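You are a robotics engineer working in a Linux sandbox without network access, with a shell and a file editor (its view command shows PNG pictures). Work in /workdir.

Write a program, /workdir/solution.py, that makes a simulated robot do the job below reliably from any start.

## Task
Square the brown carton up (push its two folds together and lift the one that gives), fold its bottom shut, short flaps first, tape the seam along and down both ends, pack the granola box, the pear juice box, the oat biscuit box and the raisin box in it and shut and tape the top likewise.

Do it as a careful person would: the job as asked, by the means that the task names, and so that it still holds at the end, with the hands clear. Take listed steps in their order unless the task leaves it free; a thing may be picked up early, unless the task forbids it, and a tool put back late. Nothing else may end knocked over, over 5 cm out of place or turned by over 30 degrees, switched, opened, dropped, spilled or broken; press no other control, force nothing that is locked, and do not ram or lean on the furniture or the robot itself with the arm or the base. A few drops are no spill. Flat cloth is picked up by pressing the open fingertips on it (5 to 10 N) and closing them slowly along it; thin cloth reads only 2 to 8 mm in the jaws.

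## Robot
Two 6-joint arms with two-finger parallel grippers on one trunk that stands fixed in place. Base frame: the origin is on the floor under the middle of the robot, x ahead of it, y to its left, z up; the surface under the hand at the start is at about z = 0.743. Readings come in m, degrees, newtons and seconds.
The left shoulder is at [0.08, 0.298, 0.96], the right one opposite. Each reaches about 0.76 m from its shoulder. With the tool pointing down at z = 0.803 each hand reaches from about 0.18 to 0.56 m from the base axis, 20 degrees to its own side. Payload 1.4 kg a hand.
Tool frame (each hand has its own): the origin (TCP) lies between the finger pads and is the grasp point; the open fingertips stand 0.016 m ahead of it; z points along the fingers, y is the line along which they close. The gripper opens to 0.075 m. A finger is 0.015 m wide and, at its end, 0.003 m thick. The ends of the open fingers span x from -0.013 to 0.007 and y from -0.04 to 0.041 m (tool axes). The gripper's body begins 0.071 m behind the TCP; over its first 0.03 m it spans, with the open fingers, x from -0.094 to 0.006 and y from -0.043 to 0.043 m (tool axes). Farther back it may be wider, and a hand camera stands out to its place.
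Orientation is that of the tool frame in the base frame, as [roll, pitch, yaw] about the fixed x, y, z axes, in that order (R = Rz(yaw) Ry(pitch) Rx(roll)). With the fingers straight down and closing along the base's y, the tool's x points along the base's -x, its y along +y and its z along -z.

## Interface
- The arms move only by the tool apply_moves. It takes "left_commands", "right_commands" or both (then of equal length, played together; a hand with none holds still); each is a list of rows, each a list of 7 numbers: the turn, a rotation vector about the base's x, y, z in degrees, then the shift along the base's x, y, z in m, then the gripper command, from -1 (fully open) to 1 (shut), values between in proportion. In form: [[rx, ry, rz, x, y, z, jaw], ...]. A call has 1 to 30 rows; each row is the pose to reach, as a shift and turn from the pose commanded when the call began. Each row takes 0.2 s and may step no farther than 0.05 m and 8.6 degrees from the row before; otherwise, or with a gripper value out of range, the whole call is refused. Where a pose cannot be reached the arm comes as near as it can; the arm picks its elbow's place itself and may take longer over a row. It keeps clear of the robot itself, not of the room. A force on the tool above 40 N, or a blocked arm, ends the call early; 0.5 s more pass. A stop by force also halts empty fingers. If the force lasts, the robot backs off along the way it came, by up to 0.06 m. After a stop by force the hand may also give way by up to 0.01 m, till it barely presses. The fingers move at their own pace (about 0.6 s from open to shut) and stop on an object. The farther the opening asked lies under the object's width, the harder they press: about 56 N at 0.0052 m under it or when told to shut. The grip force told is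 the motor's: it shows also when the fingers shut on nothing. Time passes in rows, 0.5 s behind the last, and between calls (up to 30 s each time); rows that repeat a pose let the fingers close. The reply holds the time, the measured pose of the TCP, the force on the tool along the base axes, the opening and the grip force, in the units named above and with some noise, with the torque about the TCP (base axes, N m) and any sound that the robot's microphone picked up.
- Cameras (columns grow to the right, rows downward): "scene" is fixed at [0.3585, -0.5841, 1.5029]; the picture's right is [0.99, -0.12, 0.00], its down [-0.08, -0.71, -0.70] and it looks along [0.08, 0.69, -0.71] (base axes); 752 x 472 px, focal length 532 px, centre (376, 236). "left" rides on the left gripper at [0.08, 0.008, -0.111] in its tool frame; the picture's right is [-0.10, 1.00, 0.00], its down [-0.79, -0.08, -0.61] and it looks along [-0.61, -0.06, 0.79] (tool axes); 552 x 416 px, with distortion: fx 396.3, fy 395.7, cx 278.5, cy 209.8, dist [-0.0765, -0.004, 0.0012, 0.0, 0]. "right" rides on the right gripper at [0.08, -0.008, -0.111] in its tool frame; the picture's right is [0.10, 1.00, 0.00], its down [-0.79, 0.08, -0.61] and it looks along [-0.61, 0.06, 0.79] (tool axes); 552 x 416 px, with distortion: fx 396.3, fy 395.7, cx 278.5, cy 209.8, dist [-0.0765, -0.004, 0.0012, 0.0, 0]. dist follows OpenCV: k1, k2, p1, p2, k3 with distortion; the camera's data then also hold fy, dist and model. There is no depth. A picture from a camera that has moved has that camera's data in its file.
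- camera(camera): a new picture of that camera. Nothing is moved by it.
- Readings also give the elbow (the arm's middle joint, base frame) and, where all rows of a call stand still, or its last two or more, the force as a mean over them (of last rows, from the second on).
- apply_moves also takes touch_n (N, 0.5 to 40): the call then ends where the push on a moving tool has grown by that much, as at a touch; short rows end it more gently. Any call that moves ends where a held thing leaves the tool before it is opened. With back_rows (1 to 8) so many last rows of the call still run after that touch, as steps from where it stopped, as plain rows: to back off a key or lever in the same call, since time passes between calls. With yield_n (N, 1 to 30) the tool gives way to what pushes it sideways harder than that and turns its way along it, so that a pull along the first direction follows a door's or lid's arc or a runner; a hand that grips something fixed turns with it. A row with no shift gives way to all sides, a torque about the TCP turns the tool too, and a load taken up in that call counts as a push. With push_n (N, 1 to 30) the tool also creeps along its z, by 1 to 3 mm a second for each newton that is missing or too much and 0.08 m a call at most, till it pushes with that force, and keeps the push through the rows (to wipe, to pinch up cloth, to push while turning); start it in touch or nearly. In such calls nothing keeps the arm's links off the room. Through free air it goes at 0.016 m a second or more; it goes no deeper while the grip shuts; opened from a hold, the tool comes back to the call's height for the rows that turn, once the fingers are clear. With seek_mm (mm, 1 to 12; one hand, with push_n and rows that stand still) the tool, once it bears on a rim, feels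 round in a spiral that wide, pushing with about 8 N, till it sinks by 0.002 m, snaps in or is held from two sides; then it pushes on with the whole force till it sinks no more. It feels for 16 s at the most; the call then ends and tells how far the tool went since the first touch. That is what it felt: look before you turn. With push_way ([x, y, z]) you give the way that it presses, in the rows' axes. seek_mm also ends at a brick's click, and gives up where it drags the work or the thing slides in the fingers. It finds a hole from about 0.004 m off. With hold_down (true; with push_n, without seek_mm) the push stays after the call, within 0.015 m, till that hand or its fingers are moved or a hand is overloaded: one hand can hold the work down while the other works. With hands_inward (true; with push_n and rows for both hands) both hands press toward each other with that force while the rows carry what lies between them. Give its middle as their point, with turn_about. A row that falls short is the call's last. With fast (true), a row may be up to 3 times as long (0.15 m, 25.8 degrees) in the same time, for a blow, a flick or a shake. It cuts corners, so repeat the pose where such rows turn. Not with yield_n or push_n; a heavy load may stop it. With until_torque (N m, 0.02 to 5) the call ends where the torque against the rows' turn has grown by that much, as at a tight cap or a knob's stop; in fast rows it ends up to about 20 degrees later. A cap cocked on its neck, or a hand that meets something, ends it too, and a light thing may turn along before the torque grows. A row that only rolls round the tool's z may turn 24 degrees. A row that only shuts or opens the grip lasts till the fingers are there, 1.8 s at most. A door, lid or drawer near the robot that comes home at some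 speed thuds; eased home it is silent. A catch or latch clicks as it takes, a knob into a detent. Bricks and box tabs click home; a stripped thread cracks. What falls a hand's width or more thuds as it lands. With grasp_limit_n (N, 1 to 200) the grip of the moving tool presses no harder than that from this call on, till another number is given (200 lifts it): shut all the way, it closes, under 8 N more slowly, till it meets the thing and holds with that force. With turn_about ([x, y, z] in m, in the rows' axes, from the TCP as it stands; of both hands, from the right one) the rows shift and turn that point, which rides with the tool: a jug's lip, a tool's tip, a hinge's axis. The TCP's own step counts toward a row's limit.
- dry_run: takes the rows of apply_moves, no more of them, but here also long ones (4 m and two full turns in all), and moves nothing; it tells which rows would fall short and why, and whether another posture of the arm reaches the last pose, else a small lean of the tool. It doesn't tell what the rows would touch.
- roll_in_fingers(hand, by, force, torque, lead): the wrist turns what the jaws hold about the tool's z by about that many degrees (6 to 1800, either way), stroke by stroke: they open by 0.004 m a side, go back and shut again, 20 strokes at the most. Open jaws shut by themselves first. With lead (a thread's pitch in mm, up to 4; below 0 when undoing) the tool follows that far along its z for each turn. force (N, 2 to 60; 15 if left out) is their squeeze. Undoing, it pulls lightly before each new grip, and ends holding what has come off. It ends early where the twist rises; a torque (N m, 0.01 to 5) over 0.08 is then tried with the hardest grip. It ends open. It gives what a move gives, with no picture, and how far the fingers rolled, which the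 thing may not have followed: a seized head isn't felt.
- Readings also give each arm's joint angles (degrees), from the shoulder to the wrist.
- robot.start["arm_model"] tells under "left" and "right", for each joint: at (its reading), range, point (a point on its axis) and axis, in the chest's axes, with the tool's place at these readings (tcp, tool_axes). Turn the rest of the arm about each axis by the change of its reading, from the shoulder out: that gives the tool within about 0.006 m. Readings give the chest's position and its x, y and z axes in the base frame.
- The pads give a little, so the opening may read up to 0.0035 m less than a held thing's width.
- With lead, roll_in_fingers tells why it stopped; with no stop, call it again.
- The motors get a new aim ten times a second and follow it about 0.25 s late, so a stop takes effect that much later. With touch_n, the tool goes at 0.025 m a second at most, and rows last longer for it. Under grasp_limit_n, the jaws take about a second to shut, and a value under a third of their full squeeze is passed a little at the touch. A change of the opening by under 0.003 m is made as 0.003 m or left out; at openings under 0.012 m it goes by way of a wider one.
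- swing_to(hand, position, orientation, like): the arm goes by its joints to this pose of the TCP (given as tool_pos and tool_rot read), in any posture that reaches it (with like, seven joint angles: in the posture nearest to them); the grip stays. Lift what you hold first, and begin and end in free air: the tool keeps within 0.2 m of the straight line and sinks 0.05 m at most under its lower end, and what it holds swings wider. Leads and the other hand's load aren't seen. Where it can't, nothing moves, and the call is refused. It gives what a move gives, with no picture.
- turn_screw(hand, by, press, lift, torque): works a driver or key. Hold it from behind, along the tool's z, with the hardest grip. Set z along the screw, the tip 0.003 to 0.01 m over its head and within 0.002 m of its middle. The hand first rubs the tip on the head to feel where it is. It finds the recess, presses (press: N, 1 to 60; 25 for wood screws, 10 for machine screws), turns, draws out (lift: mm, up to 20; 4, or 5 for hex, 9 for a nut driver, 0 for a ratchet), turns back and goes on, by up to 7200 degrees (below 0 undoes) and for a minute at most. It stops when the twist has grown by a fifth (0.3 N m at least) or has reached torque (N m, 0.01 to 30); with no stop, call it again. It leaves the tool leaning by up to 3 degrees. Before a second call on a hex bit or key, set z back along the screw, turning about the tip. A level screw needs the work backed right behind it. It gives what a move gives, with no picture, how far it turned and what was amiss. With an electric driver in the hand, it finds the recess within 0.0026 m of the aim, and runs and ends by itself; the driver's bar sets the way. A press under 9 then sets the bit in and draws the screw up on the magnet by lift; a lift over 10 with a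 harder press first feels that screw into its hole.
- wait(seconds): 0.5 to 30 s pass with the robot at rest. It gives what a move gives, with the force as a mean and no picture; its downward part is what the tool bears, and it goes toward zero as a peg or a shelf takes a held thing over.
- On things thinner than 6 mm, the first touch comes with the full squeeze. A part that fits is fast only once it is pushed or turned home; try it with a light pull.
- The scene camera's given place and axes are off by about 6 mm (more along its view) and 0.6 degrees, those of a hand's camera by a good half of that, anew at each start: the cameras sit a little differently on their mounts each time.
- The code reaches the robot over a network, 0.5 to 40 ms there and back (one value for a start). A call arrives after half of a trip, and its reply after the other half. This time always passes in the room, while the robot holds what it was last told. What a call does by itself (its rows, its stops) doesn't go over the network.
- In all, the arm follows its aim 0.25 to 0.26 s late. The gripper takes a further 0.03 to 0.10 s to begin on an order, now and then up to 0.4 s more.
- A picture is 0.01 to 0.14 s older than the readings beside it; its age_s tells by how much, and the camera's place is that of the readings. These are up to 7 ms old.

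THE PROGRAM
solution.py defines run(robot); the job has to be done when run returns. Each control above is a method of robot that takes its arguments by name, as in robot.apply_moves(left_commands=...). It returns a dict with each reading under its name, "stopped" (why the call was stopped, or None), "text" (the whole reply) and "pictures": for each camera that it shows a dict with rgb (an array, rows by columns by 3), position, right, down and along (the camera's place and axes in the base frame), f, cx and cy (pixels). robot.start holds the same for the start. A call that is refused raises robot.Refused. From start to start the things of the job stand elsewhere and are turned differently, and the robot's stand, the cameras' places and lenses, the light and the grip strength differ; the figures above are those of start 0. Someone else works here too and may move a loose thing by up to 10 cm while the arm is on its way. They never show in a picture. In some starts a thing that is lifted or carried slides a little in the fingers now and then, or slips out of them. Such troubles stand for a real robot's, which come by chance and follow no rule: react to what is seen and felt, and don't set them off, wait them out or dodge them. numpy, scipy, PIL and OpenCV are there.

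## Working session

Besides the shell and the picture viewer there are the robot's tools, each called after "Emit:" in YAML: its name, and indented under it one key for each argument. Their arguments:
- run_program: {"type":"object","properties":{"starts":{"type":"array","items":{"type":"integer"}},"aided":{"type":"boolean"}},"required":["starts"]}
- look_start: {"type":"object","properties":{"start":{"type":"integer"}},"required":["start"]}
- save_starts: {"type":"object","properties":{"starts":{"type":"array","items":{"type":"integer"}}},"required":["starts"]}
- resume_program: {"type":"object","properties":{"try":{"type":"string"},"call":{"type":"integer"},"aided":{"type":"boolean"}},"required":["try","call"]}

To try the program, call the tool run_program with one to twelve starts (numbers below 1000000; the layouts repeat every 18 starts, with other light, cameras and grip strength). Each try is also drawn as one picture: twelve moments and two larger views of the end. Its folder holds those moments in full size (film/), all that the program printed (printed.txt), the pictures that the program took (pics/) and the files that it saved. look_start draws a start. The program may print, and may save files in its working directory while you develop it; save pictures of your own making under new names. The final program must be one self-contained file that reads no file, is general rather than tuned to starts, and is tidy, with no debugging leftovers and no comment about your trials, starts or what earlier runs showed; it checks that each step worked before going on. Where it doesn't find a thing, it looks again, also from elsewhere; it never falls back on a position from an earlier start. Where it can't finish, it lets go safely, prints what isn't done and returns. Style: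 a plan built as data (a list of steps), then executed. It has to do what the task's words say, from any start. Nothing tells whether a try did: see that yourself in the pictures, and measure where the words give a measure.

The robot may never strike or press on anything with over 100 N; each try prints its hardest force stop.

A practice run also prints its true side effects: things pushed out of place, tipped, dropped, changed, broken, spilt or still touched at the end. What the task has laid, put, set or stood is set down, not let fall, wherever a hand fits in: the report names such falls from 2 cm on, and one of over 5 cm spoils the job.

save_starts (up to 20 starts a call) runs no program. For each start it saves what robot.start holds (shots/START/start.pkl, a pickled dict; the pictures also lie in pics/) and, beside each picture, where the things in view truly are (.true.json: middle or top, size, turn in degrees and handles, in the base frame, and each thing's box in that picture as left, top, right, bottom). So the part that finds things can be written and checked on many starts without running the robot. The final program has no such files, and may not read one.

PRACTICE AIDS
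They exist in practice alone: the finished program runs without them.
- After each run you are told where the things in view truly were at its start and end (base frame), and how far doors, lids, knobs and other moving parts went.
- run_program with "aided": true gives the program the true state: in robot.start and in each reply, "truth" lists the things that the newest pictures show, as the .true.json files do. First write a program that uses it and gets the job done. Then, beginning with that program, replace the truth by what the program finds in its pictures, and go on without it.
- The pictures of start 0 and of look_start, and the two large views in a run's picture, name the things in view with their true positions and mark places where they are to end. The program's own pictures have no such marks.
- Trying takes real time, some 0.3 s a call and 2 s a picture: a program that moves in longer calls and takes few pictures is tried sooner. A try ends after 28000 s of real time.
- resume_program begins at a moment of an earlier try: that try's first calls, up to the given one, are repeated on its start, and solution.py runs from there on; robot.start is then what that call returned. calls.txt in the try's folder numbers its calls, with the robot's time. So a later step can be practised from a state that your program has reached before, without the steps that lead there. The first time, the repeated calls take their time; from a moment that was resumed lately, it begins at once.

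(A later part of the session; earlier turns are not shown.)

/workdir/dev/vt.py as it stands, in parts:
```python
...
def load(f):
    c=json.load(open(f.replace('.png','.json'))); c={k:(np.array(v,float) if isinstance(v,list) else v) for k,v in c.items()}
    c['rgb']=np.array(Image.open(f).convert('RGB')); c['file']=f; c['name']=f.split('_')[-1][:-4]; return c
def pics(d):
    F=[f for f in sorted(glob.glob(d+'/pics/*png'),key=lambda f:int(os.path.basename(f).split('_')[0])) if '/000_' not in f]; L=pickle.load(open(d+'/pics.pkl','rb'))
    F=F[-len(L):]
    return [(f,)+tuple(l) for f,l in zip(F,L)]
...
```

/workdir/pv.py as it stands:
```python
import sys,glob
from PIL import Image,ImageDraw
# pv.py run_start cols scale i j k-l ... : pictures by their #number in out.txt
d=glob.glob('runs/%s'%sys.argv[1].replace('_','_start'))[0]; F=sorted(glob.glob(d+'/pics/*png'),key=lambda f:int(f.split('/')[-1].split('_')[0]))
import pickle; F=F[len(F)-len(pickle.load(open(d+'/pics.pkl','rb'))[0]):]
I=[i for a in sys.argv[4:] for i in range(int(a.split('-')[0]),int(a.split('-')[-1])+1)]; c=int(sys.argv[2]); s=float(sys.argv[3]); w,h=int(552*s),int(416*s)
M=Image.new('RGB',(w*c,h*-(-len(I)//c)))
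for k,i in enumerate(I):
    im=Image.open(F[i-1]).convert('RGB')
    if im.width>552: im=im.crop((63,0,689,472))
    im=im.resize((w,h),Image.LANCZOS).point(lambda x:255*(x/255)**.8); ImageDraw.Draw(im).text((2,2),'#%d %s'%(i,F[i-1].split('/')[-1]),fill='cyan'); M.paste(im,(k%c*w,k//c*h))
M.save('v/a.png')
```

```bash
cd /workdir
cat src/c_view.py; sed -n 1,275p src/d_things.py
```

```text
# ---------------------------------------------------------------- pictures

# Outlines of the two fingers in the left hand's picture, shut and fully open.
FINGERS_SHUT = np.array([[(283, 160), (268, 205), (190, 315), (185, 350), (292, 350)],
                         [(283, 160), (298, 205), (378, 315), (392, 350), (288, 350)]])
FINGERS_OPEN = np.array([[(175, 180), (148, 215), (40, 325), (25, 350), (182, 350)],
                         [(387, 160), (420, 200), (530, 290), (552, 350), (405, 350)]])
TO_TONES = np.array([[0.35, 0.45, 0.2], [1, -1, 0], [0, 1, -1]], np.float32)


class View:
    """A picture with its camera. Its tones are logarithms: brightness, red over green, green over blue."""

    def __init__(self, camera, picture, opening=0.0, balls=None):
        self.camera, self.balls = camera, balls
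        self.place = vec(*picture['position'])
        self.axes = unit(np.array([picture[k] for k in ('right', 'down', 'along')], float)).T
        self.focal = vec(picture['f'], picture.get('fy', picture['f']))
        self.middle = vec(picture['cx'], picture['cy']) - 0.5
        self.k1, self.k2 = picture.get('dist', (0, 0))[:2]
        smooth = cv2.GaussianBlur(np.asarray(picture['rgb'], np.float32), (0, 0), 0.8)
        self.tones = np.log(smooth + 10) @ TO_TONES.T
        self.free = np.ones(smooth.shape[:2], np.uint8)
        if camera in SIDE:
            self.free[342:] = 0
            for finger in FINGERS_SHUT + (FINGERS_OPEN - FINGERS_SHUT) * opening / FULL_OPENING:
                outline = np.int32([(278 + (u - 278) * SIDE[camera], v) for u, v in finger])
                cv2.fillPoly(self.free, [outline], 0)
                cv2.polylines(self.free, [outline], True, 0, 26)

    def pose(self, error):
        """The camera's place and axes with an error (turn, shift; in its own axes) taken into account."""
        pivot = vec(0, -0.005, 0.137) * (self.camera in SIDE)
        axes = self.axes @ from_rotvec(error[:3])
        return self.place + self.axes @ (pivot + error[3:]) - axes @ pivot, axes

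    def correct(self, error):
        self.place, self.axes = self.pose(error)

    def ignore(self, panels):
        for outline in np.int32(np.clip(self.project(panels), -9999, 9999)):
            cv2.fillPoly(self.free, [outline], 0)

    def project(self, points, error=None):
        place, axes = (self.place, self.axes) if error is None else self.pose(error)
        local = (points - place) @ axes
        xy = local[..., :2] / np.maximum(local[..., 2:], 0.01)
        r = np.minimum(np.sum(xy ** 2, axis=-1, keepdims=True), 2.5)
        return self.middle + self.focal * xy * (1 + self.k1 * r + self.k2 * r * r)

    def at_height(self, pixels, z):
        """Where the rays through pixels meet a level plane."""
        xy = seen = (pixels - self.middle) / self.focal
        for _ in range(4):
            r = np.sum(xy ** 2, axis=-1, keepdims=True)
            xy = seen / (1 + self.k1 * r + self.k2 * r * r)
        rays = xy @ self.axes[:, :2].T + self.axes[:, 2]
        return self.place + rays * (z - self.place[2]) / np.minimum(rays[..., 2:], -0.02)

    def shows(self, points):
        """Which points lie in the picture and are not hidden by the robot."""
        flat = points.reshape(-1, 3)
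        u, v = np.rint(np.clip(self.project(flat), -9, 9999)).astype(int).T
        rows, columns = self.free.shape
        shown = (u > 2) & (v > 2) & (u < columns - 3) & (v < rows - 3)
        shown[shown] = self.free[v[shown], u[shown]]
        if self.balls is not None:
            rays, centres = flat[shown] - self.place, self.balls[:, :3] - self.place
            length = np.linalg.norm(rays, axis=1, keepdims=True)
            along = rays / length @ centres.T
            hit = np.sum(centres ** 2, axis=1) - along ** 2 < (self.balls[:, 3] + 0.012) ** 2
            shown[shown] = ~np.any(hit & (along > 0) & (along < length), axis=1)
        return shown.reshape(points.shape[:-1])


def sample(image, pixels):
    return cv2.remap(image, np.float32(pixels), None, cv2.INTER_LINEAR, borderMode=cv2.BORDER_REPLICATE)


def panel(corner, side, other_side):
    return np.array([corner, corner + side, corner + side + other_side, corner + other_side])


def behind(panels, eye, points, margin=0.004):
    """Which points are hidden from the eye by one of the rectangular panels."""
    corner, a, b = panels[:, 0], panels[:, 1] - panels[:, 0], panels[:, 3] - panels[:, 0]
    normal, rays = np.cross(a, b), points - eye
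    share = np.sum((corner - eye) * normal, axis=1) / (rays @ normal.T + 1e-15)
    hit = eye + rays[:, None] * share[..., None] - corner
    inside = [np.abs(np.sum(hit * side, axis=-1) / np.sum(side * side, axis=-1) - 0.5) < 0.5 for side in (a, b)]
    ahead = (1 - share) * np.linalg.norm(rays, axis=1, keepdims=True) > margin
    return np.any(inside[0] & inside[1] & (share > 0) & ahead, axis=1)


class Edges:
    """Short pieces of the panels' edges that a view shows, each with the steps in tone found across it."""

    def __init__(self, view, panels, error, likeness, reach):
        self.view = view
        starts, ends = panels.reshape(-1, 3), np.roll(panels, -1, axis=1).reshape(-1, 3)
        length = np.linalg.norm(view.project(starts, error) - view.project(ends, error), axis=1)
        count = np.clip(np.rint(length / 20), 1, 9).astype(int) * (length > 7)
        edge = np.repeat(np.arange(len(count)), count)
        share = np.concatenate([(np.arange(n) + 0.5) / max(n, 1) for n in count])
        spread = share[:, None] + np.linspace(-0.4, 0.4, 7) / count[edge, None]
        points = starts[edge, None] + (ends - starts)[edge, None] * spread[..., None]
        moved = copy.copy(view)
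        moved.correct(error)
        probes = points[:, ::3].reshape(-1, 3)
        seen = (moved.shows(probes) & ~behind(panels, moved.place, probes)).reshape(-1, 3).all(axis=1)
        middles = points[:, 3]
        twin = np.triu(np.linalg.norm(middles[:, None] - middles, axis=-1) < 0.003, 1)
        seen &= ~np.any(twin & seen[:, None], axis=0)
        self.edge, self.share = edge[seen], share[seen]
        self.normal, self.found, self.weight = np.zeros((0, 2)), np.zeros((0, 4)), np.zeros((0, 4))
        if seen.any():
            self.search(moved.project(points[seen]), moved.project(panels.mean(axis=1))[self.edge // 4], likeness, reach)

    def search(self, pixels, inner, likeness, reach):
        way = pixels[:, -1] - pixels[:, 0]
        normal = way[:, ::-1] * (1, -1) / np.linalg.norm(way, axis=1, keepdims=True)
        self.normal = normal * np.where(np.sum(normal * (pixels[:, 3] - inner), axis=1) < 0, -1, 1)[:, None]
        offsets = np.arange(-reach - 4, reach + 5)
        grid = (pixels[:, :, None] + self.normal[:, None, None] * offsets[:, None]).reshape(-1, len(offsets), 2)
        tones = sample(self.view.tones, grid).reshape(len(pixels), 7, -1, 3).mean(axis=1)
        free = sample(self.view.free, grid).reshape(len(pixels), 7, -1).min(axis=1)[:, 4:-4]
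        step = np.linalg.norm((tones[:, 4:-2] + tones[:, 5:-1] - tones[:, 2:-4] - tones[:, 1:-5]) * (0.5, 1, 1), axis=-1)
        before, here, after = step[:, :-2], step[:, 1:-1], step[:, 2:]
        weight = (here > before) * (here >= after) * free * here ** 2 / (here ** 2 + 0.16 ** 2)
        weight = weight * (0.15 + 0.85 * likeness(tones[:, 1:-7]))
        exact = offsets[4:-4] + np.clip(0.5 * (after - before) / np.maximum(2 * here - before - after, 1e-6), -0.5, 0.5)
        best = np.argsort(-weight, axis=1)[:, :4]
        self.weight = np.take_along_axis(weight, best, axis=1)
        self.found = np.take_along_axis(exact, best, axis=1) + np.sum(pixels[:, 3] * self.normal, axis=1, keepdims=True)

    def expected(self, panels, error):
        start, end = panels.reshape(-1, 3)[self.edge], np.roll(panels, -1, axis=1).reshape(-1, 3)[self.edge]
        return np.sum(self.view.project(start + (end - start) * self.share[:, None], error) * self.normal, axis=1)


@dataclass
class Fit:
    values: np.ndarray      # the model's parameters
    errors: np.ndarray      # the pose error of each view
    support: float          # the share of the expected edges that were found
    evidence: float         # how many pieces of edge were found


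def agree(slopes, found, weight, trials, blurs):
    """Pull trial solutions toward the nearest steps in tone; gives the best one and how well each piece fits."""
    for blur in blurs:
        miss = found - (trials @ slopes.T)[..., None]
        match = weight * np.exp(-0.5 * (miss / blur) ** 2)
        total = match.sum(axis=-1)
        score = np.log(0.25 + np.minimum(total, 1)).sum(axis=1) - 0.5 * np.sum(trials ** 2, axis=1)
        keep = np.argsort(-score)[:24]
        trust = match[keep] / (0.25 + total[keep, :, None]) / blur ** 2
        normal = (slopes.T * trust.sum(axis=-1)[:, None]) @ slopes + np.eye(slopes.shape[1])
        trials = np.linalg.solve(normal, (np.sum(trust * found, axis=-1) @ slopes)[..., None])[..., 0]
    return trials[0], np.minimum(total[keep[0]], 1)


def fit_model(views, model, start, doubt, view_doubt, likeness):
    """Fit model(values) -> panels to the edges in views, along with the views' own pose errors.

    doubt is the standard deviation of each value; view_doubt maps unit unknowns to the views' errors.
    """
    count = len(start)
    scale = linalg.block_diag(np.diag(doubt), view_doubt)
    origin = np.r_[start, np.zeros(6 * len(views))]
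    nudges = np.r_[np.asarray(doubt) * 0.01 + 1e-9, np.tile(np.repeat([0.01, 1e-4], 3), len(views))]
    unknown, match = np.zeros(scale.shape[1]), np.zeros(1)
    for reach, tries, blurs in ((36, 500, (9, 8, 7, 6, 5, 4, 3, 2.5, 2, 2)), (14, 60, (5, 4, 3, 2, 1.5, 1.5)),
                                (5, 0, (2, 1.5, 1.5))):
        x = origin + scale @ unknown
        panels, errors = model(x[:count]), x[count:].reshape(-1, 6)
        edges = [Edges(view, panels, error, likeness, reach) for view, error in zip(views, errors)]
        now = [e.expected(panels, error) for e, error in zip(edges, errors)]
        if sum(map(len, now)) < 4:
            return Fit(x[:count], errors, 0.0, 0.0)
        nudged = [model(x[:count] + nudge) for nudge in np.diag(nudges[:count])]
        by_value = np.vstack([np.array([e.expected(p, error) - n for p in nudged]).T
                              for e, error, n in zip(edges, errors, now)])
        by_error = linalg.block_diag(*[np.array([e.expected(panels, error + d) - n for d in np.diag(nudges[-6:])]).T
                                       for e, error, n in zip(edges, errors, now)])
        slopes = np.hstack([by_value, by_error]) / nudges @ scale
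        found = np.vstack([e.found for e in edges]) + (slopes @ unknown - np.concatenate(now))[:, None]
        scatter = np.random.default_rng(0).normal(0, reach / 36, (tries, len(unknown)))
        unknown, match = agree(slopes, found, np.vstack([e.weight for e in edges]),
                               np.vstack([unknown, unknown + scatter]), blurs)
    x = origin + scale @ unknown
    return Fit(x[:count], x[count:].reshape(-1, 6), float(match.mean()), float(match.sum()))

# ---------------------------------------------------------------- the things and how they look

LENGTH, WIDTH, HEIGHT, FLAP = 0.244, 0.174, 0.101, 0.085     # the carton, between its creases
CARD = 0.0035
FLAT, GUN, LEAFLET = 'flat carton', 'tape gun', 'leaflet'
BOXES = ['granola box', 'pear juice box', 'oat biscuit box', 'raisin box']
SIZE = {'granola box': vec(0.095, 0.055, 0.036), 'pear juice box': vec(0.09, 0.05, 0.036),
        'oat biscuit box': vec(0.10, 0.052, 0.03), 'raisin box': vec(0.07, 0.048, 0.024),
        FLAT: vec(0.41, 0.27, 0.013), GUN: vec(0.307, 0.125, 0.058), LEAFLET: vec(0.42, 0.193, 0.265)}
# Parts of the gun as it lies on its side: x runs from the handle to the head, y toward the roll.
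HANDLE, HANDLE_SIZE = vec(-0.09, -0.0185, 0.029), vec(0.125, 0.022, 0.026)
ROLL, ROLL_RADIUS, HUB_RADIUS = vec(0.032, 0.0075, 0.029), 0.055, 0.037
ROLLER, ROLLER_RADIUS = vec(0.141, -0.05, 0.029), 0.0125
# Lowest and highest tones, measured from the tone of the table.
COLOUR = {'table': [(-0.45, -0.06, -0.075), (0.3, 0.075, 0.1)],
          'card': [(-1.9, 0.08, 0.05), (0.0, 0.36, 0.5)],
          FLAT: [(-0.85, 0.11, 0.12), (-0.1, 0.27, 0.38)],
          GUN: [(-2, 0.5, -0.18), (0.3, 2, 0.2)],
          'granola box': [(-2, 0.2, 0.66), (0.3, 0.6, 2)],
          'pear juice box': [(-2, -1, 0.1), (0.3, -0.16, 2)],
          'oat biscuit box': [(-2, -1, -1), (0.3, -0.15, -0.32)],
          'raisin box': [(-2, 0.22, -1.2), (0.3, 1.2, -0.24)]}


def looks_like(name, tones):
    low, high = COLOUR[name]
    return np.all((tones > low) & (tones < high), axis=-1)


def cuboid(block):
    """The top and the four sides of a block."""
    x, y, z = (block.R * block.size).T
    low = block.centre - (x + y + z) / 2
    return np.array([panel(low + z, x, y), panel(low, x, z), panel(low, y, z), panel(low + y, x, z), panel(low + x, y, z)])


def rim(centre, radius):
    """A level circle, made of narrow panels."""
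    corners = [centre + 1.01 * radius * Rz(a)[:, 0] for a in np.linspace(0, 360, 17)]
    return np.array([panel(a, b - a, 0.0005 * np.cross(UP, unit(b - a))) for a, b in zip(corners, corners[1:])])


@dataclass
class Thing:
    """Something that lies on the table; place is the middle of its underside."""
    name: str
    place: np.ndarray
    yaw: float

    def at(self, local):
        return self.place + local @ Rz(self.yaw).T

    def blocks(self):
        size, R = SIZE[self.name], Rz(self.yaw)
        if self.name == GUN:
            return [Block(self.at(HANDLE), R, HANDLE_SIZE), Block(self.at(ROLL), R, vec(0.1, 0.1, 0.058)),
                    Block(self.at(ROLLER + vec(-0.025, 0.015, 0)), R, vec(0.075, 0.055, 0.058))]
        if self.name == LEAFLET:
            return [Block(self.at(vec(0, -0.02, 0.13)), R @ Rx(-30), vec(0.42, 0.01, 0.305)),
                    Block(self.at(vec(0, 0.04, 0.07)), R, vec(0.36, 0.11, 0.14))]
        return [Block(self.at(UP * size / 2), R, size)]

    def panels(self):
        if self.name == FLAT:
            return self.at(np.array([panel(vec(-0.205, -0.132, 0.007), vec(0.166, 0, 0.005), 0.264 * EY),
                                     panel(vec(-0.033, -0.1355, 0.013), 0.236 * EX, 0.271 * EY)]))
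        if self.name == LEAFLET:
            return self.at(panel(vec(-0.21, -0.0965, 0.003), 0.42 * EX, vec(0, 0.153, 0.26)))[None]
        if self.name == GUN:
            rims = [rim(self.at(ROLL + 0.025 * UP), radius) for radius in (ROLL_RADIUS, HUB_RADIUS)]
            return np.concatenate([cuboid(self.blocks()[0]), *rims])
        return cuboid(self.blocks()[0])

    def covers(self, points, margin=0.0):
        """Which points of the plan lie on the thing's coloured parts."""
        local = ((points - self.place) @ Rz(self.yaw))[..., :2]
        if self.name == GUN:
            return (np.all(np.abs(local - HANDLE[:2]) < HANDLE_SIZE[:2] / 2 + 0.005 + margin, axis=-1)
                    | (np.linalg.norm(local - ROLL[:2], axis=-1) < HUB_RADIUS + margin))
        return np.all(np.abs(local) < SIZE[self.name][:2] / 2 + margin, axis=-1)


CELL = 0.005
GRID = np.stack(np.meshgrid(np.arange(-0.1, 1.15, CELL), np.arange(-1.0, 0.9, CELL), 0.0, indexing='ij'), axis=-1)[:, :, 0]


def top_view(views, name, z):
    """For each cell of the plan at height z, the share of the views that see a colour there, and their number."""
    cells = GRID + z * UP
    votes, count = np.zeros((2, *GRID.shape[:2]), np.float32)
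    for view in views:
        shown = view.shows(cells)
        votes += shown * looks_like(name, sample(view.tones, view.project(cells)))
        count += shown
    return votes / np.maximum(count, 1), count


def best_overlay(name, inside, around, z, yaws):
    """The thing laid where its outline best separates the map `inside` from the map `around`."""
    half = int(np.linalg.norm(SIZE[name][:2]) / 2 / CELL) + 6
    local = GRID[:2 * half + 1, :2 * half + 1] - GRID[half, half]
    results = []
    for yaw in yaws:
        thing = Thing(name, ZERO, yaw)
        body = thing.covers(local)
        border = thing.covers(local, 0.025) & ~body
        score = (cv2.filter2D(inside, -1, np.float32(body / body.sum() - 0.5 * border / border.sum()))
                 + cv2.filter2D(around, -1, np.float32(0.5 * border / border.sum() - 0.5 * body / body.sum())))
        results.append((score.max(), Thing(name, GRID.reshape(-1, 3)[score.argmax()] + z * UP, yaw)))
    return max(results, key=lambda result: result[0])


def table_top(evidence, z):
    """The rectangle of the plan that holds the most evidence of being table."""
    points, weights = GRID[::2, ::2].reshape(-1, 3), evidence[::2, ::2].ravel()
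    marks, results = np.arange(-1.5, 1.5, 0.01), []
    for yaw in range(-44, 46):
        local = points @ Rz(yaw)
        middle = np.average(local, axis=0, weights=weights > 0.5)
        spans = [(middle[0] - 0.15, middle[0] + 0.05), None]
        for axis in (1, 0, 1):
            band = (local[:, 1 - axis] > spans[1 - axis][0]) & (local[:, 1 - axis] < spans[1 - axis][1])
            total = np.r_[0, np.cumsum(np.histogram(local[band, axis], marks, weights=weights[band] - 0.02)[0])]
            end = np.argmax(total - np.minimum.accumulate(total))
            begin = end - np.argmin(total[end::-1])
            spans[axis] = marks[begin], marks[end]
        results.append((total[end] - total[begin], yaw, np.array(spans + [(z - 0.2, z)])))
    _, yaw, spans = max(results, key=lambda result: result[0])
    return Block(Rz(yaw) @ spans.mean(axis=1), Rz(yaw), spans[:, 1] - spans[:, 0])


def patches(view, name, z):
    """Patches of a box's colour that lie on the table: (area, pixel, whether all of it is in view), largest first."""
    mask = cv2.morphologyEx(np.uint8(looks_like(name, view.tones)) * view.free, cv2.MORPH_OPEN, np.ones((2, 2)))
    count, labels = cv2.connectedComponents(cv2.dilate(mask, np.ones((11, 11))))
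    found, table = [], looks_like('table', view.tones)
    for label in np.argsort(-np.bincount(labels[mask > 0], minlength=count))[:min(count - 1, 6)]:
        hull = cv2.convexHull(np.argwhere((labels == label) & (mask > 0))[:, ::-1])[:, 0]
        ground = view.at_height(hull, z)
        area = cv2.contourArea(np.float32(ground[:, :2]))
        ring = ground.mean(axis=0) + np.array([Rz(a)[:, 0] for a in range(0, 360, 10)]) * 0.085
        on_table = sample(np.uint8(table), view.project(ring)[None])[0][view.shows(ring)]
        if 0.0006 < area < 0.016 and on_table.sum() > 0.25 * len(on_table) and ground[:, 0].mean() < 0.95:
            whole = view.shows(view.at_height(hull + 3 * np.sign(hull - hull.mean(axis=0)), z)).all()
            found.append((area, (hull.min(axis=0) + hull.max(axis=0)) / 2, whole))
    return sorted(found, key=lambda patch: -patch[0])


class Eyes:
    """The three cameras, with what has been learnt of their colour cast and their pose errors."""

    def __init__(self):
        self.white = {camera: np.zeros(3, np.float32) for camera in ('scene', *SIDE)}
        self.error = {camera: np.zeros(6) for camera in self.white}

    def adjust(self, view):
        view.tones -= self.white[view.camera]
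        view.correct(self.error[view.camera])
        return view

    @staticmethod
    def doubt(views, shared=0.0):
        """Each view's pose is a little off on its own; `shared` adds the error that a camera has in all its views."""
        own = [np.repeat((1.6, 0.003) if view.camera in SIDE else (0.15, 0.002), 3) for view in views]
        columns = [np.diag(np.concatenate(own))]
        for camera in sorted({view.camera for view in views}) if shared else ():
            size = shared * np.repeat((3.0, 0.002) if camera in SIDE else (0.45, 0.0045), 3)
            columns.append(np.vstack([np.diag(size) * (view.camera == camera) for view in views]))
        return np.hstack(columns)

    def learn_white(self, views, z):
        cells = GRID[80:170:2, 100:260:2].reshape(-1, 3) + z * UP
        for camera in self.white:
            tones = np.vstack([sample(view.tones, view.project(cells)[None])[0][view.shows(cells)]
                               for view in views if view.camera == camera])
            if len(tones) > 100:
                low, high = np.percentile(tones[:, 0], (78, 96))
                self.white[camera] = np.median(tones[(tones[:, 0] >= low) & (tones[:, 0] <= high)], axis=0)
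        for view in views:
            view.tones -= self.white[view.camera]

    def align_on_boxes(self, views, z):
        """Rough places of the boxes, and rough errors of the views, from the middles of their colours."""
        sightings = [(i, name, *found[0][1:]) for i, view in enumerate(views) for name in BOXES
                     if (found := patches(view, name, z + 0.02))]
        names = [name for name in BOXES if any(s[1] == name for s in sightings)]
        first = [np.median([views[i].at_height(pixel, z + 0.02)[:2] for i, n, pixel, _ in sightings if n == name], axis=0)
                 for name in names]
        doubt = self.doubt(views, 1.0)

        def split(x):
            return (dict(zip(names, np.c_[x[doubt.shape[1]:].reshape(-1, 2), [z] * len(names)])),
                    (doubt @ x[:doubt.shape[1]]).reshape(-1, 6))

        def misses(x):
            places, errors = split(x)
            off = np.array([(views[i].project(places[name] + 0.02 * UP, errors[i]) - pixel) / (4 if whole else 20)
                            for i, name, pixel, whole in sightings]).ravel()
            return np.r_[off / (1 + off ** 2 / 4) ** 0.35, x[:doubt.shape[1]]]

        start = np.r_[np.zeros(doubt.shape[1]), np.ravel(first)]
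        return split(optimize.least_squares(misses, start, x_scale='jac', max_nfev=15).x)

    def fit_things(self, views, things, spread=(0.01, 4.0), rise=0.001, shared=0.0):
        """Things moved to where their edges are seen; they rise or sink together."""
        def moved(x):
            return [Thing(t.name, t.place + vec(dx, dy, x[0]), t.yaw + turn)
                    for t, (dx, dy, turn) in zip(things, x[1:].reshape(-1, 3))]

        fit = fit_model(views, lambda x: np.concatenate([t.panels() for t in moved(x)]), np.zeros(1 + 3 * len(things)),
                        [rise] + [spread[0], spread[0], spread[1]] * len(things), self.doubt(views, shared),
                        lambda tones: ~looks_like('table', np.maximum(tones, (-0.4, -9, -9))))
        return moved(fit.values), fit

    def best_of(self, views, guesses, spread):
        results = [self.fit_things(views, [guess], spread) for guess in guesses]
        things, fit = max(results, key=lambda result: result[1].evidence * result[1].support)
        return things[0], fit

    def locate(self, views, name, z, *guesses):
        """A box or the gun, found by its colour and fitted by its edges; None where it is not seen."""
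        if name == GUN:
            red = top_view(views, GUN, z + 0.047)[0]
            guesses += (best_overlay(GUN, red, 0 * red, z, range(0, 360, 6))[1],)
        else:
            seen = [view.at_height(pixel, z + 0.02) for view in views for _, pixel, _ in patches(view, name, z + 0.02)[:2]]
            places = [p for i, p in enumerate(seen) if all(norm(p - earlier) > 0.012 for earlier in seen[:i])]
            guesses += tuple(Thing(name, p - 0.02 * UP, yaw) for p in places for yaw in range(0, 180, 30))
        if guesses:
            thing, fit = self.best_of(views, guesses, (0.008, 8))
            print('   locate', name, len(guesses), round(fit.support, 2), round(fit.evidence))
            if fit.support > 0.45 and fit.evidence > 5:
                return thing
        return None

    def survey(self, views, z):
        """Everything on the table, and the table's outline; learns the cameras' errors on the way."""
        self.learn_white(views, z)
        places, rough = self.align_on_boxes(views, z)
        for view, error in zip(views, rough):
            view.correct(error)
        things = []
        for name, place in places.items():
            near = sorted((v for v in views if v.shows(place)), key=lambda v: np.linalg.norm(v.place - place))[:4]
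            if near:
                things.append(self.best_of(near, [Thing(name, place, yaw) for yaw in range(0, 180, 30)], (0.008, 10))[0])
        bare = top_view(views, 'table', z)[0]
        score, flat = best_overlay(FLAT, top_view(views, FLAT, z + 0.01)[0], bare, z, range(-160, 20, 4))
        if score > 0.5:
            things.append(self.best_of(views, [flat, replace(flat, yaw=flat.yaw + 180)], (0.01, 3))[0])
        if not things:
            return {}, None
        things, fit = self.fit_things(views, things, (0.005, 2), 0.006, 0.3)
        z = things[0].place[2]
        for view, error in zip(views, fit.errors):
            view.correct(error)
        for camera in self.error:
            self.error[camera] = np.mean([e for v, e in zip(views, rough + fit.errors) if v.camera == camera], axis=0)
        bare, seen = top_view(views, 'table', z)
        score, gun = best_overlay(GUN, top_view(views, GUN, z + 0.047)[0], 0 * bare, z, range(0, 360, 6))
        if score > 0.3:
            things.append(self.best_of(views, [gun], (0.008, 5))[0])
        known = np.any([thing.covers(GRID, 0.0 if thing.name == FLAT else 0.03) for thing in things], axis=0)
        table = table_top(np.where(known, 0.3, (2 * bare - 1) * np.minimum(seen, 2) / 2), z)
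        strange = np.float32((1 - bare) * (seen > 0) * ~known * (table.distance(GRID + table.centre * UP) < -0.015))
        score, leaflet = best_overlay(LEAFLET, strange, bare, z, heading(table.R[:, 0]) - vec(82, 90, 98))
        if score > 0.2:
            guesses = [replace(leaflet, place=leaflet.at(vec(x, y, 0))) for x in (-0.06, 0, 0.06) for y in (-0.04, 0)]
            things.append(self.best_of(views, guesses, (0.02, 5))[0])
        return {thing.name: thing for thing in things}, table
```

```bash
cd /workdir && grep -n "roll (" runs/079*/out.txt | cut -c1-190 | sed -n 1,60p; grep -n "peek\|see#" runs/079*/out.txt | cut -c1-60 | sed -n 40,70p; python3 - <<'E'
import pickle,glob
P,_=pickle.load(open(glob.glob('runs/080*/pics.pkl')[0],'rb'))
for i in (63,64): print(i,P[i][0],P[i][2].get('red tape gun'))
E
```

```text
82:   roll (-1, 0.059, -90, 32, 5.5) miss [-3  1  2] felt [0 0 0] trim [0 0 0] moved [-2 -2  2] -0 gun [-5 -8 -3] ft=2 
83:   roll (-1, 0.035, -90, 32, 5.5) miss [-1  1 -3] felt [0 1 0] trim [ 2  0 -1] moved [-2 -2  2] -0 gun [-5 -7 -3] ft=2  rip
84:   roll (-1, 0.007, -90, 32, 5.5) miss [ 0  1 -4] felt [0 2 0] trim [2 0 1] moved [-2 -2  2] -0 gun [-6 -8 -4] ft=2  rip
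85:   roll (-1, 0.003, -90, 32, 1) miss [ 2 -2 -1] felt [0 2 0] trim [2 0 4] moved [-2 -2  2] -0 gun [-5 -6 -4] ft=2 
86:   roll (-0.9, 0, 0, 30, 0.5) miss [ 5 -8  1] felt [0 2 0] trim [1 0 4] moved [-2 -2  2] -0 gun [-5 -5 -4] ft=2 
87:   roll (-0.9, 0, 0, 30, 3) miss [ 4 -9  0] felt [0 2 0] trim [-1  5  0] moved [-2 -2  2] -0 gun [-5 -4 -3] ft=2  rip
88:   roll (-0.88, 0, 0, 28, 7) miss [  3 -12  -1] felt [0 2 0] trim [-4 10  0] moved [-2 -2  2] -0 gun [-5 -3 -3] ft=2 
89:   roll (-0.7, 0, 0, 16, 7) miss [-3 10  2] felt [ 0  2 -1] trim [-6 18  0] moved [-2 -2  2] -0 gun [-6 -2 -3] ft=2  rip
90:   roll (-0.4, 0, 0, 0, 7) miss [0 7 5] felt [0 2 0] trim [-4 12  0] moved [-2 -2  2] -0 gun [-7 -2 -5] ft=2  rip
91:   roll (-0.1, 0, 0, 0, 7) miss [-2 -1  3] felt [0 2 3] trim [-4  8  0] moved [-2 -2  2] -0 gun [-7 -2 -5] ft=2 
92:   roll (0.2, 0, 0, 0, 7) miss [-1  1  2] felt [0 2 5] trim [-3  9  0] moved [-2 -1  2] -0 gun [-7 -3 -6] ft=2 
93:   roll (0.5, 0, 0, -10, 7) miss [-2  5  3] felt [0 2 6] trim [-3  8  0] moved [-2 -1  2] -0 gun [-8 -4 -7] ft=2 
95:   roll (0.75, 0, 0, -28, 7) miss [-4  2  0] felt [0 2 8] trim [-2  5  0] moved [-2 -1  2] -0 gun [-6 -6 -6] ft=2  snap
96:   roll (0.93, 0, 0, -42, 7) miss [-3 -1 -2] felt [0 2 8] trim [1 4 0] moved [-2 -1  2] -0 gun [-6 -6 -6] ft=2 
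97:   roll (0.98, 0, 0, -48, 1) miss [4 7 0] felt [0 2 7] trim [2 4 0] moved [-2 -1  2] -0 gun [-5 -5 -8] ft=2 
99:   roll (1.04, 0.008, 90, -52, 0) miss [  0 -11  19] felt [0 2 7] trim [0 0 0] moved [-1 -1  2] -0 gun [-3 -3 -8] bt=2  rip
101:   roll (1.04, 0.008, 90, -52) miss [7 2 8] felt [0 2 7] trim [0 0 0] moved [-1 -1  2] -0 gun [-4 -5 -8] bt=2 
102:   roll (1.04, 0.008, 90, -52, 0) miss [2 4 2] felt [0 2 7] trim [-4  0 -5] moved [-1 -1  2] -0 gun [-4 -5 -9] bt=2 
103:   roll (1.02, 0.018, 90, -52, 0) miss [ 4  2 10] felt [0 2 7] trim [-5  0 -6] moved [-1 -1  2] -0 gun [-5 -3 -8] bt=2  rip
104:   roll (1, 0.018, 90, -52, 5.5) miss [4 1 9] felt [0 2 7] trim [ -8   0 -12] moved [-1 -1  2] -0 gun [-4 -1 -7] bt=2 
105:   roll (1, 0.04, 90, -52, 5.5) miss [ 9  1 29] felt [0 3 7] trim [-10   0 -18] moved [-1 -1  2] -0 gun [-5  0 -5] bt=2 
106:   roll (1, 0.04, 90, -52) miss [14  3 31] felt [0 3 7] trim [0 0 0] moved [-1 -1  2] -0 gun [-7 -2 -8] bt=2 
116:   roll (-1, 0.059, -90, 32, 5.5) miss [-3 -2 -1] felt [0 0 0] trim [0 0 0] moved [-3 -2  2] -0 gun [ 1 -3 -9] ft=4  snap
117:   roll (-1, 0.035, -90, 32, 5.5) miss [ 0  0 -4] felt [ 0 -1  0] trim [2 0 0] moved [-3 -2  2] -0 gun [  1  -3 -10] ft=4 
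118:   roll (-1, 0.007, -90, 32, 5.5) miss [ 0  1 -4] felt [ 0 -1  0] trim [2 0 3] moved [-4 -1  2] -0 gun [  1  -4 -11] ft=4 
119:   roll (-1, 0.003, -90, 32, 1) miss [ 2 -3 -2] felt [ 0 -1  0] trim [2 0 5] moved [-3 -2  2] -0 gun [  1  -1 -11] ft=4 
120:   roll (-0.9, 0, 0, 30, 0.5) miss [  3 -27  -7] felt [ 0 -1  0] trim [1 0 6] moved [-3 -2  2] -0 gun [  1  -2 -11] ft=4 
121:   roll (-0.9, 0, 0, 30) miss [  3 -28 -11] felt [ 0 -1  0] trim [0 0 0] moved [-4 -1  2] -0 gun [  1  -2 -12] ft=4 
130:   roll (-1, 0.059, -90, 32, 5.5) miss [-3  1  1] felt [0 0 0] trim [0 0 0] moved [-5 -2  2] -1 gun [-6 -7 -4] bt=-3 ft=4 
131:   roll (-1, 0.035, -90, 32, 5.5) miss [ 1  1 -5] felt [0 1 0] trim [ 2  0 -1] moved [-5 -2  2] -1 gun [-6 -8 -4] ft=4  rip
132:   roll (-1, 0.007, -90, 32, 5.5) miss [ 0  1 -4] felt [0 1 0] trim [1 0 2] moved [-5 -2  2] -1 gun [-6 -7 -4] bt=-3 ft=4  rip
133:   roll (-1, 0.003, -90, 32, 1) miss [ 2 -2  1] felt [0 2 0] trim [1 0 4] moved [-5 -2  2] -1 gun [-6 -6 -5] bt=-3 ft=4 
134:   roll (-0.9, 0, 0, 30, 0.5) miss [ 4 -8  2] felt [0 2 0] trim [0 0 4] moved [-5 -2  2] -1 gun [-6 -5 -5] bt=-3 ft=4  rip
135:   roll (-0.9, 0, 0, 30, 3) miss [ 3 -9  1] felt [0 2 0] trim [-3  5  0] moved [-5 -2  2] -1 gun [-6 -4 -4] bt=-3 ft=4 
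136:   roll (-0.88, 0, 0, 28, 7) miss [  3 -12   0] felt [0 2 0] trim [-5 10  0] moved [-5 -2  2] -1 gun [-6 -3 -3] bt=-3 ft=4 
137:   roll (-0.7, 0, 0, 16, 7) miss [-3 14  2] felt [0 2 0] trim [-6 17  0] moved [-5 -2  2] -1 gun [-7 -2 -3] bt=-3 ft=4  rip
138:   roll (-0.4, 0, 0, 0, 7) miss [0 9 5] felt [0 2 1] trim [-5  9  0] moved [-5 -2  2] -1 gun [-8 -2 -6] bt=-3 ft=4  rip
139:   roll (-0.1, 0, 0, 0, 7) miss [-1 -1  3] felt [0 2 4] trim [-5  3  0] moved [-5 -2  2] -1 gun [-8 -2 -6] bt=-3 ft=4  rip
140:   roll (0.2, 0, 0, 0, 7) miss [ 1 -3  2] felt [0 2 6] trim [-4  4  0] moved [-4 -2  2] -1 gun [-9 -4 -6] bt=-2 ft=3 
141:   roll (0.5, 0, 0, -10, 7) miss [-1  6  3] felt [0 2 7] trim [-5  6  0] moved [-4 -2  2] -1 gun [-8 -5 -7] bt=-2 ft=3 
143:   roll (0.75, 0, 0, -28, 7) miss [-3  5  0] felt [0 2 9] trim [-4  2  0] moved [-4 -2  2] -1 gun [-8 -7 -6] bt=-2 ft=3  snap
144:   roll (0.93, 0, 0, -42, 7) miss [-3 -1 -3] felt [0 2 9] trim [-3 -1  0] moved [-3 -2  2] -1 gun [-7 -7 -6] bt=-2 ft=3 
145:   roll (0.98, 0, 0, -48, 1) miss [2 1 1] felt [0 2 7] trim [-1  0  0] moved [-3 -2  2] -1 gun [-6 -5 -8] bt=-2 ft=3 
146:   roll (1.04, 0.008, 90, -52, 0) miss [ 4  6 -2] felt [0 2 7] trim [-2 -1  0] moved [-3 -2  2] -1 gun [-5 -5 -7] bt=-2 ft=3 
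147:   roll (1.02, 0.018, 90, -52, 0) miss [ 2  7 -1] felt [0 2 7] trim [-4  0  1] moved [-3 -2  2] -1 gun [-5 -6 -8] bt=-2 ft=3 
148:   roll (1, 0.018, 90, -52, 5.5) miss [0 3 0] felt [0 2 7] trim [-6  0  2] moved [-3 -2  2] -1 gun [-5 -1 -8] bt=-2 ft=3  rip
149:   roll (1, 0.04, 90, -52, 5.5) miss [0 1 6] felt [0 3 7] trim [-6  0  1] moved [-3 -2  2] -1 gun [-5 -2 -7] bt=-2 ft=3  rip
150:   roll (1, 0.059, 90, -52, 5.5) miss [-1  0  4] felt [0 4 7] trim [-6  0 -2] moved [-3 -2  2] -0 gun [-5 -2 -6] bt=-2 ft=3  rip
164:   roll (-1, 0.059, -90, 32, 5.5) miss [-3  2  1] felt [0 0 0] trim [0 0 0] moved [-6 -1  2] -0 gun [-1 -7 -4] bt=-3 ft=4  snap
165:   roll (-1, 0.035, -90, 32, 5.5) miss [-1  1 -5] felt [0 1 0] trim [ 2  0 -1] moved [-6 -1  2] -0 gun [-1 -7 -4] ft=4  rip
166:   roll (-1, 0.007, -90, 32, 5.5) miss [ 0  1 -3] felt [0 2 0] trim [2 0 2] moved [-6 -1  2] -0 gun [-1 -8 -5] bt=-3 ft=4  rip
167:   roll (-1, 0.003, -90, 32, 1) miss [ 2 -3  0] felt [0 2 0] trim [2 0 4] moved [-6 -1  2] -0 gun [ 0 -5 -5] bt=-3 ft=4 
168:   roll (-0.9, 0, 0, 30, 0.5) miss [ 5 -8  2] felt [0 2 0] trim [1 0 5] moved [-6 -1  2] -0 gun [-1 -4 -4] bt=-3 ft=4 
169:   roll (-0.9, 0, 0, 30, 3) miss [ 5 -9  1] felt [0 2 0] trim [-2  5  0] moved [-6 -1  2] -0 gun [-1 -4 -4] bt=-3 ft=4 
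170:   roll (-0.88, 0, 0, 28, 7) miss [  3 -12   1] felt [0 2 0] trim [-5 10  0] moved [-6 -1  2] -0 gun [-1 -3 -3] bt=-3 ft=4 
171:   roll (-0.7, 0, 0, 16, 7) miss [-1  6  2] felt [0 2 0] trim [-7 18  0] moved [-6 -1  2] -0 gun [-1 -2 -4] bt=-3 ft=4  rip
172:   roll (-0.4, 0, 0, 0, 7) miss [-2 10  5] felt [0 2 2] trim [-6 14  0] moved [-6 -1  2] -0 gun [-3 -2 -6] bt=-3 ft=4  rip
173:   roll (-0.1, 0, 0, 0, 7) miss [-3  1  3] felt [0 2 5] trim [-5  8  0] moved [-6 -1  2] -0 gun [-4 -3 -7] bt=-3 ft=4  rip
174:   roll (0.2, 0, 0, 0, 7) miss [-1  2  2] felt [0 2 6] trim [-3  8  0] moved [-4 -1  2] -0 gun [-4 -4 -7] bt=-2 ft=3  rip
175:   roll (0.5, 0, 0, -10, 7) miss [-1  5  2] felt [0 2 7] trim [-3  7  0] moved [-4 -1  2] -0 gun [-4 -5 -8] bt=-2 ft=3  rip
129:   peek#153 t=542 | err [ 3.  5. -2.] 1 wall 88.4 bb=90 
153:   see#196 t=616 [ 0.438 -0.13 ] yaw 39 skew -1 n90 f90 
158:   see#201 t=629 [ 0.438 -0.131] yaw 39 skew -1 n89 f90 
163:   peek#205 t=663 | err [ 4.  4. -2.] 0 wall 88.4 bb=90 
186:   see#248 t=737 [ 0.438 -0.131] yaw 39 skew -1 n90 f90 
194:   see#251 t=757 [ 0.44  -0.043] yaw 40 skew 1 n1 f-2 l-
197:   see#254 t=774 [ 0.44  -0.037] yaw -7 skew 1 n0 f-1 l-
198:   peek#255 t=792 | err [-16.   3.  -1.] 1 wall 88.4 bb=
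199:   see#258 t=799 [ 0.455 -0.037] yaw -8 skew 2 n-2 f0 l2
205:   peek#261 t=837 | err [-9.  1. -1.] -1 wall 88.4 bb=90
206:   see#264 t=845 [ 0.46  -0.035] yaw -7 skew 1 n5 f-1 l0
211:   see#267 t=864 [ 0.41  -0.033] yaw -39 skew 2 n2 f1 l1
215:   peek#271 t=884 | err [-0.  3. -1.] -0 wall 88.4 bb=90
216:   peek#273 t=889 | err [-0.  3. -1.] -0 wall 88.4 bb=90
217:   peek#275 t=891 | err [-0.  3. -1.] -0 wall 88.4 bb=90
219:   peek#276 t=896 | err [-0.  3. -1.] -0 wall 88.4 bb=90
221:   see#279 t=900 [ 0.41  -0.032] yaw -39 skew 2 n2 f1 l1
229:   see#284 t=920 [ 0.41  -0.032] yaw -39 skew 3 n-0 f1 l
236:   see#289 t=942 [ 0.41  -0.033] yaw -39 skew 3 n2 f1 l1
241:   peek#293 t=963 | err [-0.  3. -1.] -0 wall 88.4 bb=90
242:   peek#295 t=968 | err [-0.  3. -1.] -0 wall 88.4 bb=90
243:   peek#297 t=970 | err [-0.  3. -1.] -0 wall 88.4 bb=90
245:   peek#298 t=975 | err [ 4. -0. -1.] -1 wall 88.4 bb=90
247:   see#301 t=979 [ 0.406 -0.028] yaw -39 skew 3 n3 f1 l1
253:   peek#305 t=998 | err [ 0.  4. -1.] -0 wall 88.4 bb=90
254:   peek#307 t=1002 | err [ 0.  4. -1.] -0 wall 88.4 bb=9
255:   peek#309 t=1004 | err [ 0.  4. -1.] -0 wall 88.4 bb=9
257:   peek#310 t=1010 | err [ 0.  4. -1.] -0 wall 88.4 bb=9
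259:   see#313 t=1013 [ 0.406 -0.029] yaw -39 skew 2 n3 f1 l
266:   see#318 t=1030 [ 0.406 -0.028] yaw -38 skew 2 n-1 f1 
271:   peek#322 t=1055 | err [ 0.  5. -1.] 0 wall 88.4 bb=90
63 left {'name': 'red tape gun', 'centre': [0.428, -0.344, 1.018], 'size': [0.307, 0.125, 0.058], 'yaw': 123.0, 'tilt': 92, 'foot_top_z': [0.853, 1.182], 'handles': [[0.428, -0.349, 1.113]]}
64 scene {'name': 'red tape gun', 'centre': [0.428, -0.344, 1.018], 'size': [0.307, 0.125, 0.058], 'yaw': 123.0, 'tilt': 92, 'foot_top_z': [0.853, 1.182], 'handles': [[0.428, -0.349, 1.113]]}
```

```bash
cd /workdir && python3 pv.py 079_17 3 1 153 155 156 167 168 171
```

```text
(no output)
```

View /workdir/v/a.png

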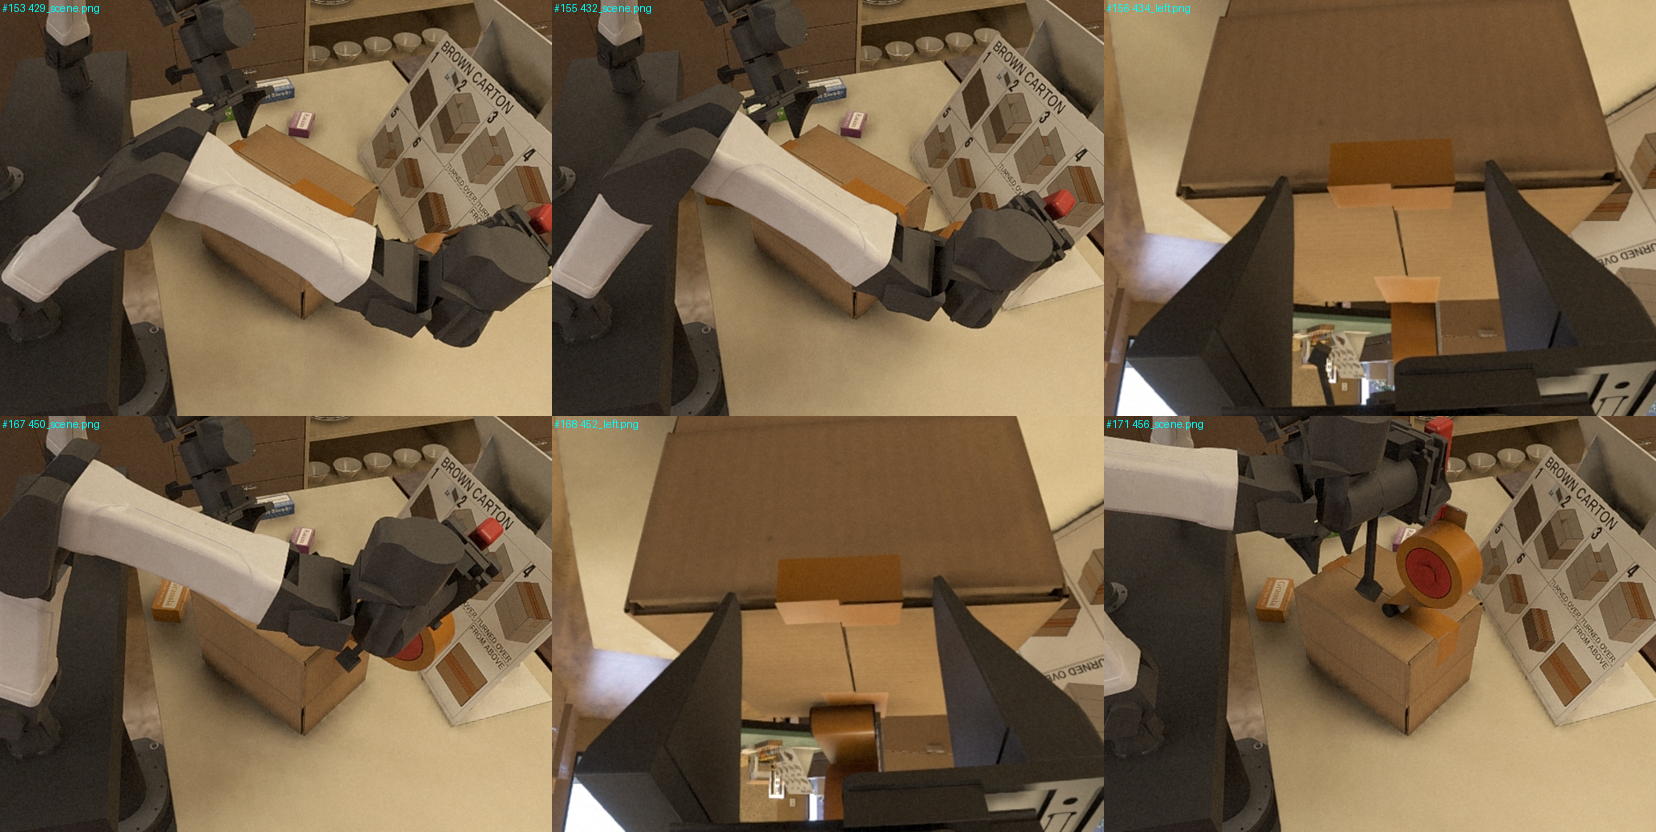

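```bash
cd /workdir && cat dev/ov.py dev/seam.py pv.py | cut -c1-260
```

```text
# overlay of arm balls on scene pictures: ov([(run,index),...])
import json
from PIL import Image,ImageDraw
def pic_of(d,i):
    P=pickle.load(open(d+'/pics.pkl','rb'))[0]; F=sorted(f for f in glob.glob(d+'/pics/*.png') if '/000_' not in f); F=F[len(F)-len(P):]
    j=json.load(open(F[i][:-3]+'json')); j['rgb']=np.array(Image.open(F[i]).convert('RGB')); return P[i],j,F[i]
def ov(L,s=2,W=200,cols=4):
    M=Image.new('RGB',(W*s*cols,W*s*-(-len(L)//cols)))
    for k,(run,i) in enumerate(L):
        p,j,f=pic_of(glob.glob('runs/%s*'%run)[0],i); v=View('scene',j); v.correct(p[3]['error']); b=p[3]['balls']
        c=v.project(b[-8,:3]).astype(int); im=Image.fromarray(j['rgb']).point(lambda x:255*(x/255)**.6).crop((*(c-W//2),*(c+W//2))).resize((W*s,W*s),Image.LANCZOS); D=ImageDraw.Draw(im)
        for x in b[len(b)//2+10:]:
            u=(v.project(x[:3])-c+W//2)*s; r=x[3]*v.focal[0]/((x[:3]-v.place)@v.axes[:,2])*s; D.ellipse((*(u-r),*(u+r)),outline='cyan')
        D.text((2,2),f[5:],fill='yellow'); M.paste(im,(k%cols*W*s,k//cols*W*s))
    M.save('v/a.png')
# unrolled seam pictures: seam([(run,index),...])
def view_of(run,i):
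    p,j,f=pic_of(glob.glob('runs/%s*'%run)[0],i); v=View(p[0],j,p[3]['op'],p[3]['balls']); v.correct(p[3]['error']); return v,j,p,f
def seam(L,carton=None):
    rows=[]
    for run,i in L:
        v,j,p,f=view_of(run,i); c=carton or thaw(p[3]['carton'])
        h=(LENGTH+CARD)/2; x,s=np.meshgrid(np.arange(-.06,.06,.0008),np.arange(-h-.11,h+.11,.00028),indexing='ij')
        P=c.centre+vec(x,np.clip(s,-h,h),(HEIGHT+CARD)/2-np.maximum(0,abs(s)-h))@c.R.T
        im=sample(j['rgb'],v.project(P)); im=np.uint8(255*(im/255)**.6)
        for d in np.arange(0,.105,.01):
            for sg in (-1,1): im[:6+6*(round(d*100)%5==0),int((sg*(h+d)+h+.11)/.00028)]=255
        im=Image.fromarray(im); ImageDraw.Draw(im).text((700,2),f[5:],fill='yellow'); rows.append(np.array(im))
    Image.fromarray(np.vstack(rows)).save('v/a.png')
import sys,glob
from PIL import Image,ImageDraw
# pv.py run_start cols scale i j k-l ... : pictures by their #number in out.txt
d=glob.glob('runs/%s'%sys.argv[1].replace('_','_start'))[0]; F=sorted(glob.glob(d+'/pics/*png'),key=lambda f:int(f.split('/')[-1].split('_')[0]))
import pickle; F=F[len(F)-len(pickle.load(open(d+'/pics.pkl','rb'))[0]):]
I=[i for a in sys.argv[4:] for i in range(int(a.split('-')[0]),int(a.split('-')[-1])+1)]; c=int(sys.argv[2]); s=float(sys.argv[3]); w,h=int(552*s),int(416*s)
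M=Image.new('RGB',(w*c,h*-(-len(I)//c)))
for k,i in enumerate(I):
    im=Image.open(F[i-1]).convert('RGB')
    if im.width>552: im=im.crop((63,0,689,472))
    im=im.resize((w,h),Image.LANCZOS).point(lambda x:255*(x/255)**.8); ImageDraw.Draw(im).text((2,2),'#%d %s'%(i,F[i-1].split('/')[-1]),fill='cyan'); M.paste(im,(k%c*w,k//c*h))
M.save('v/a.png')
```

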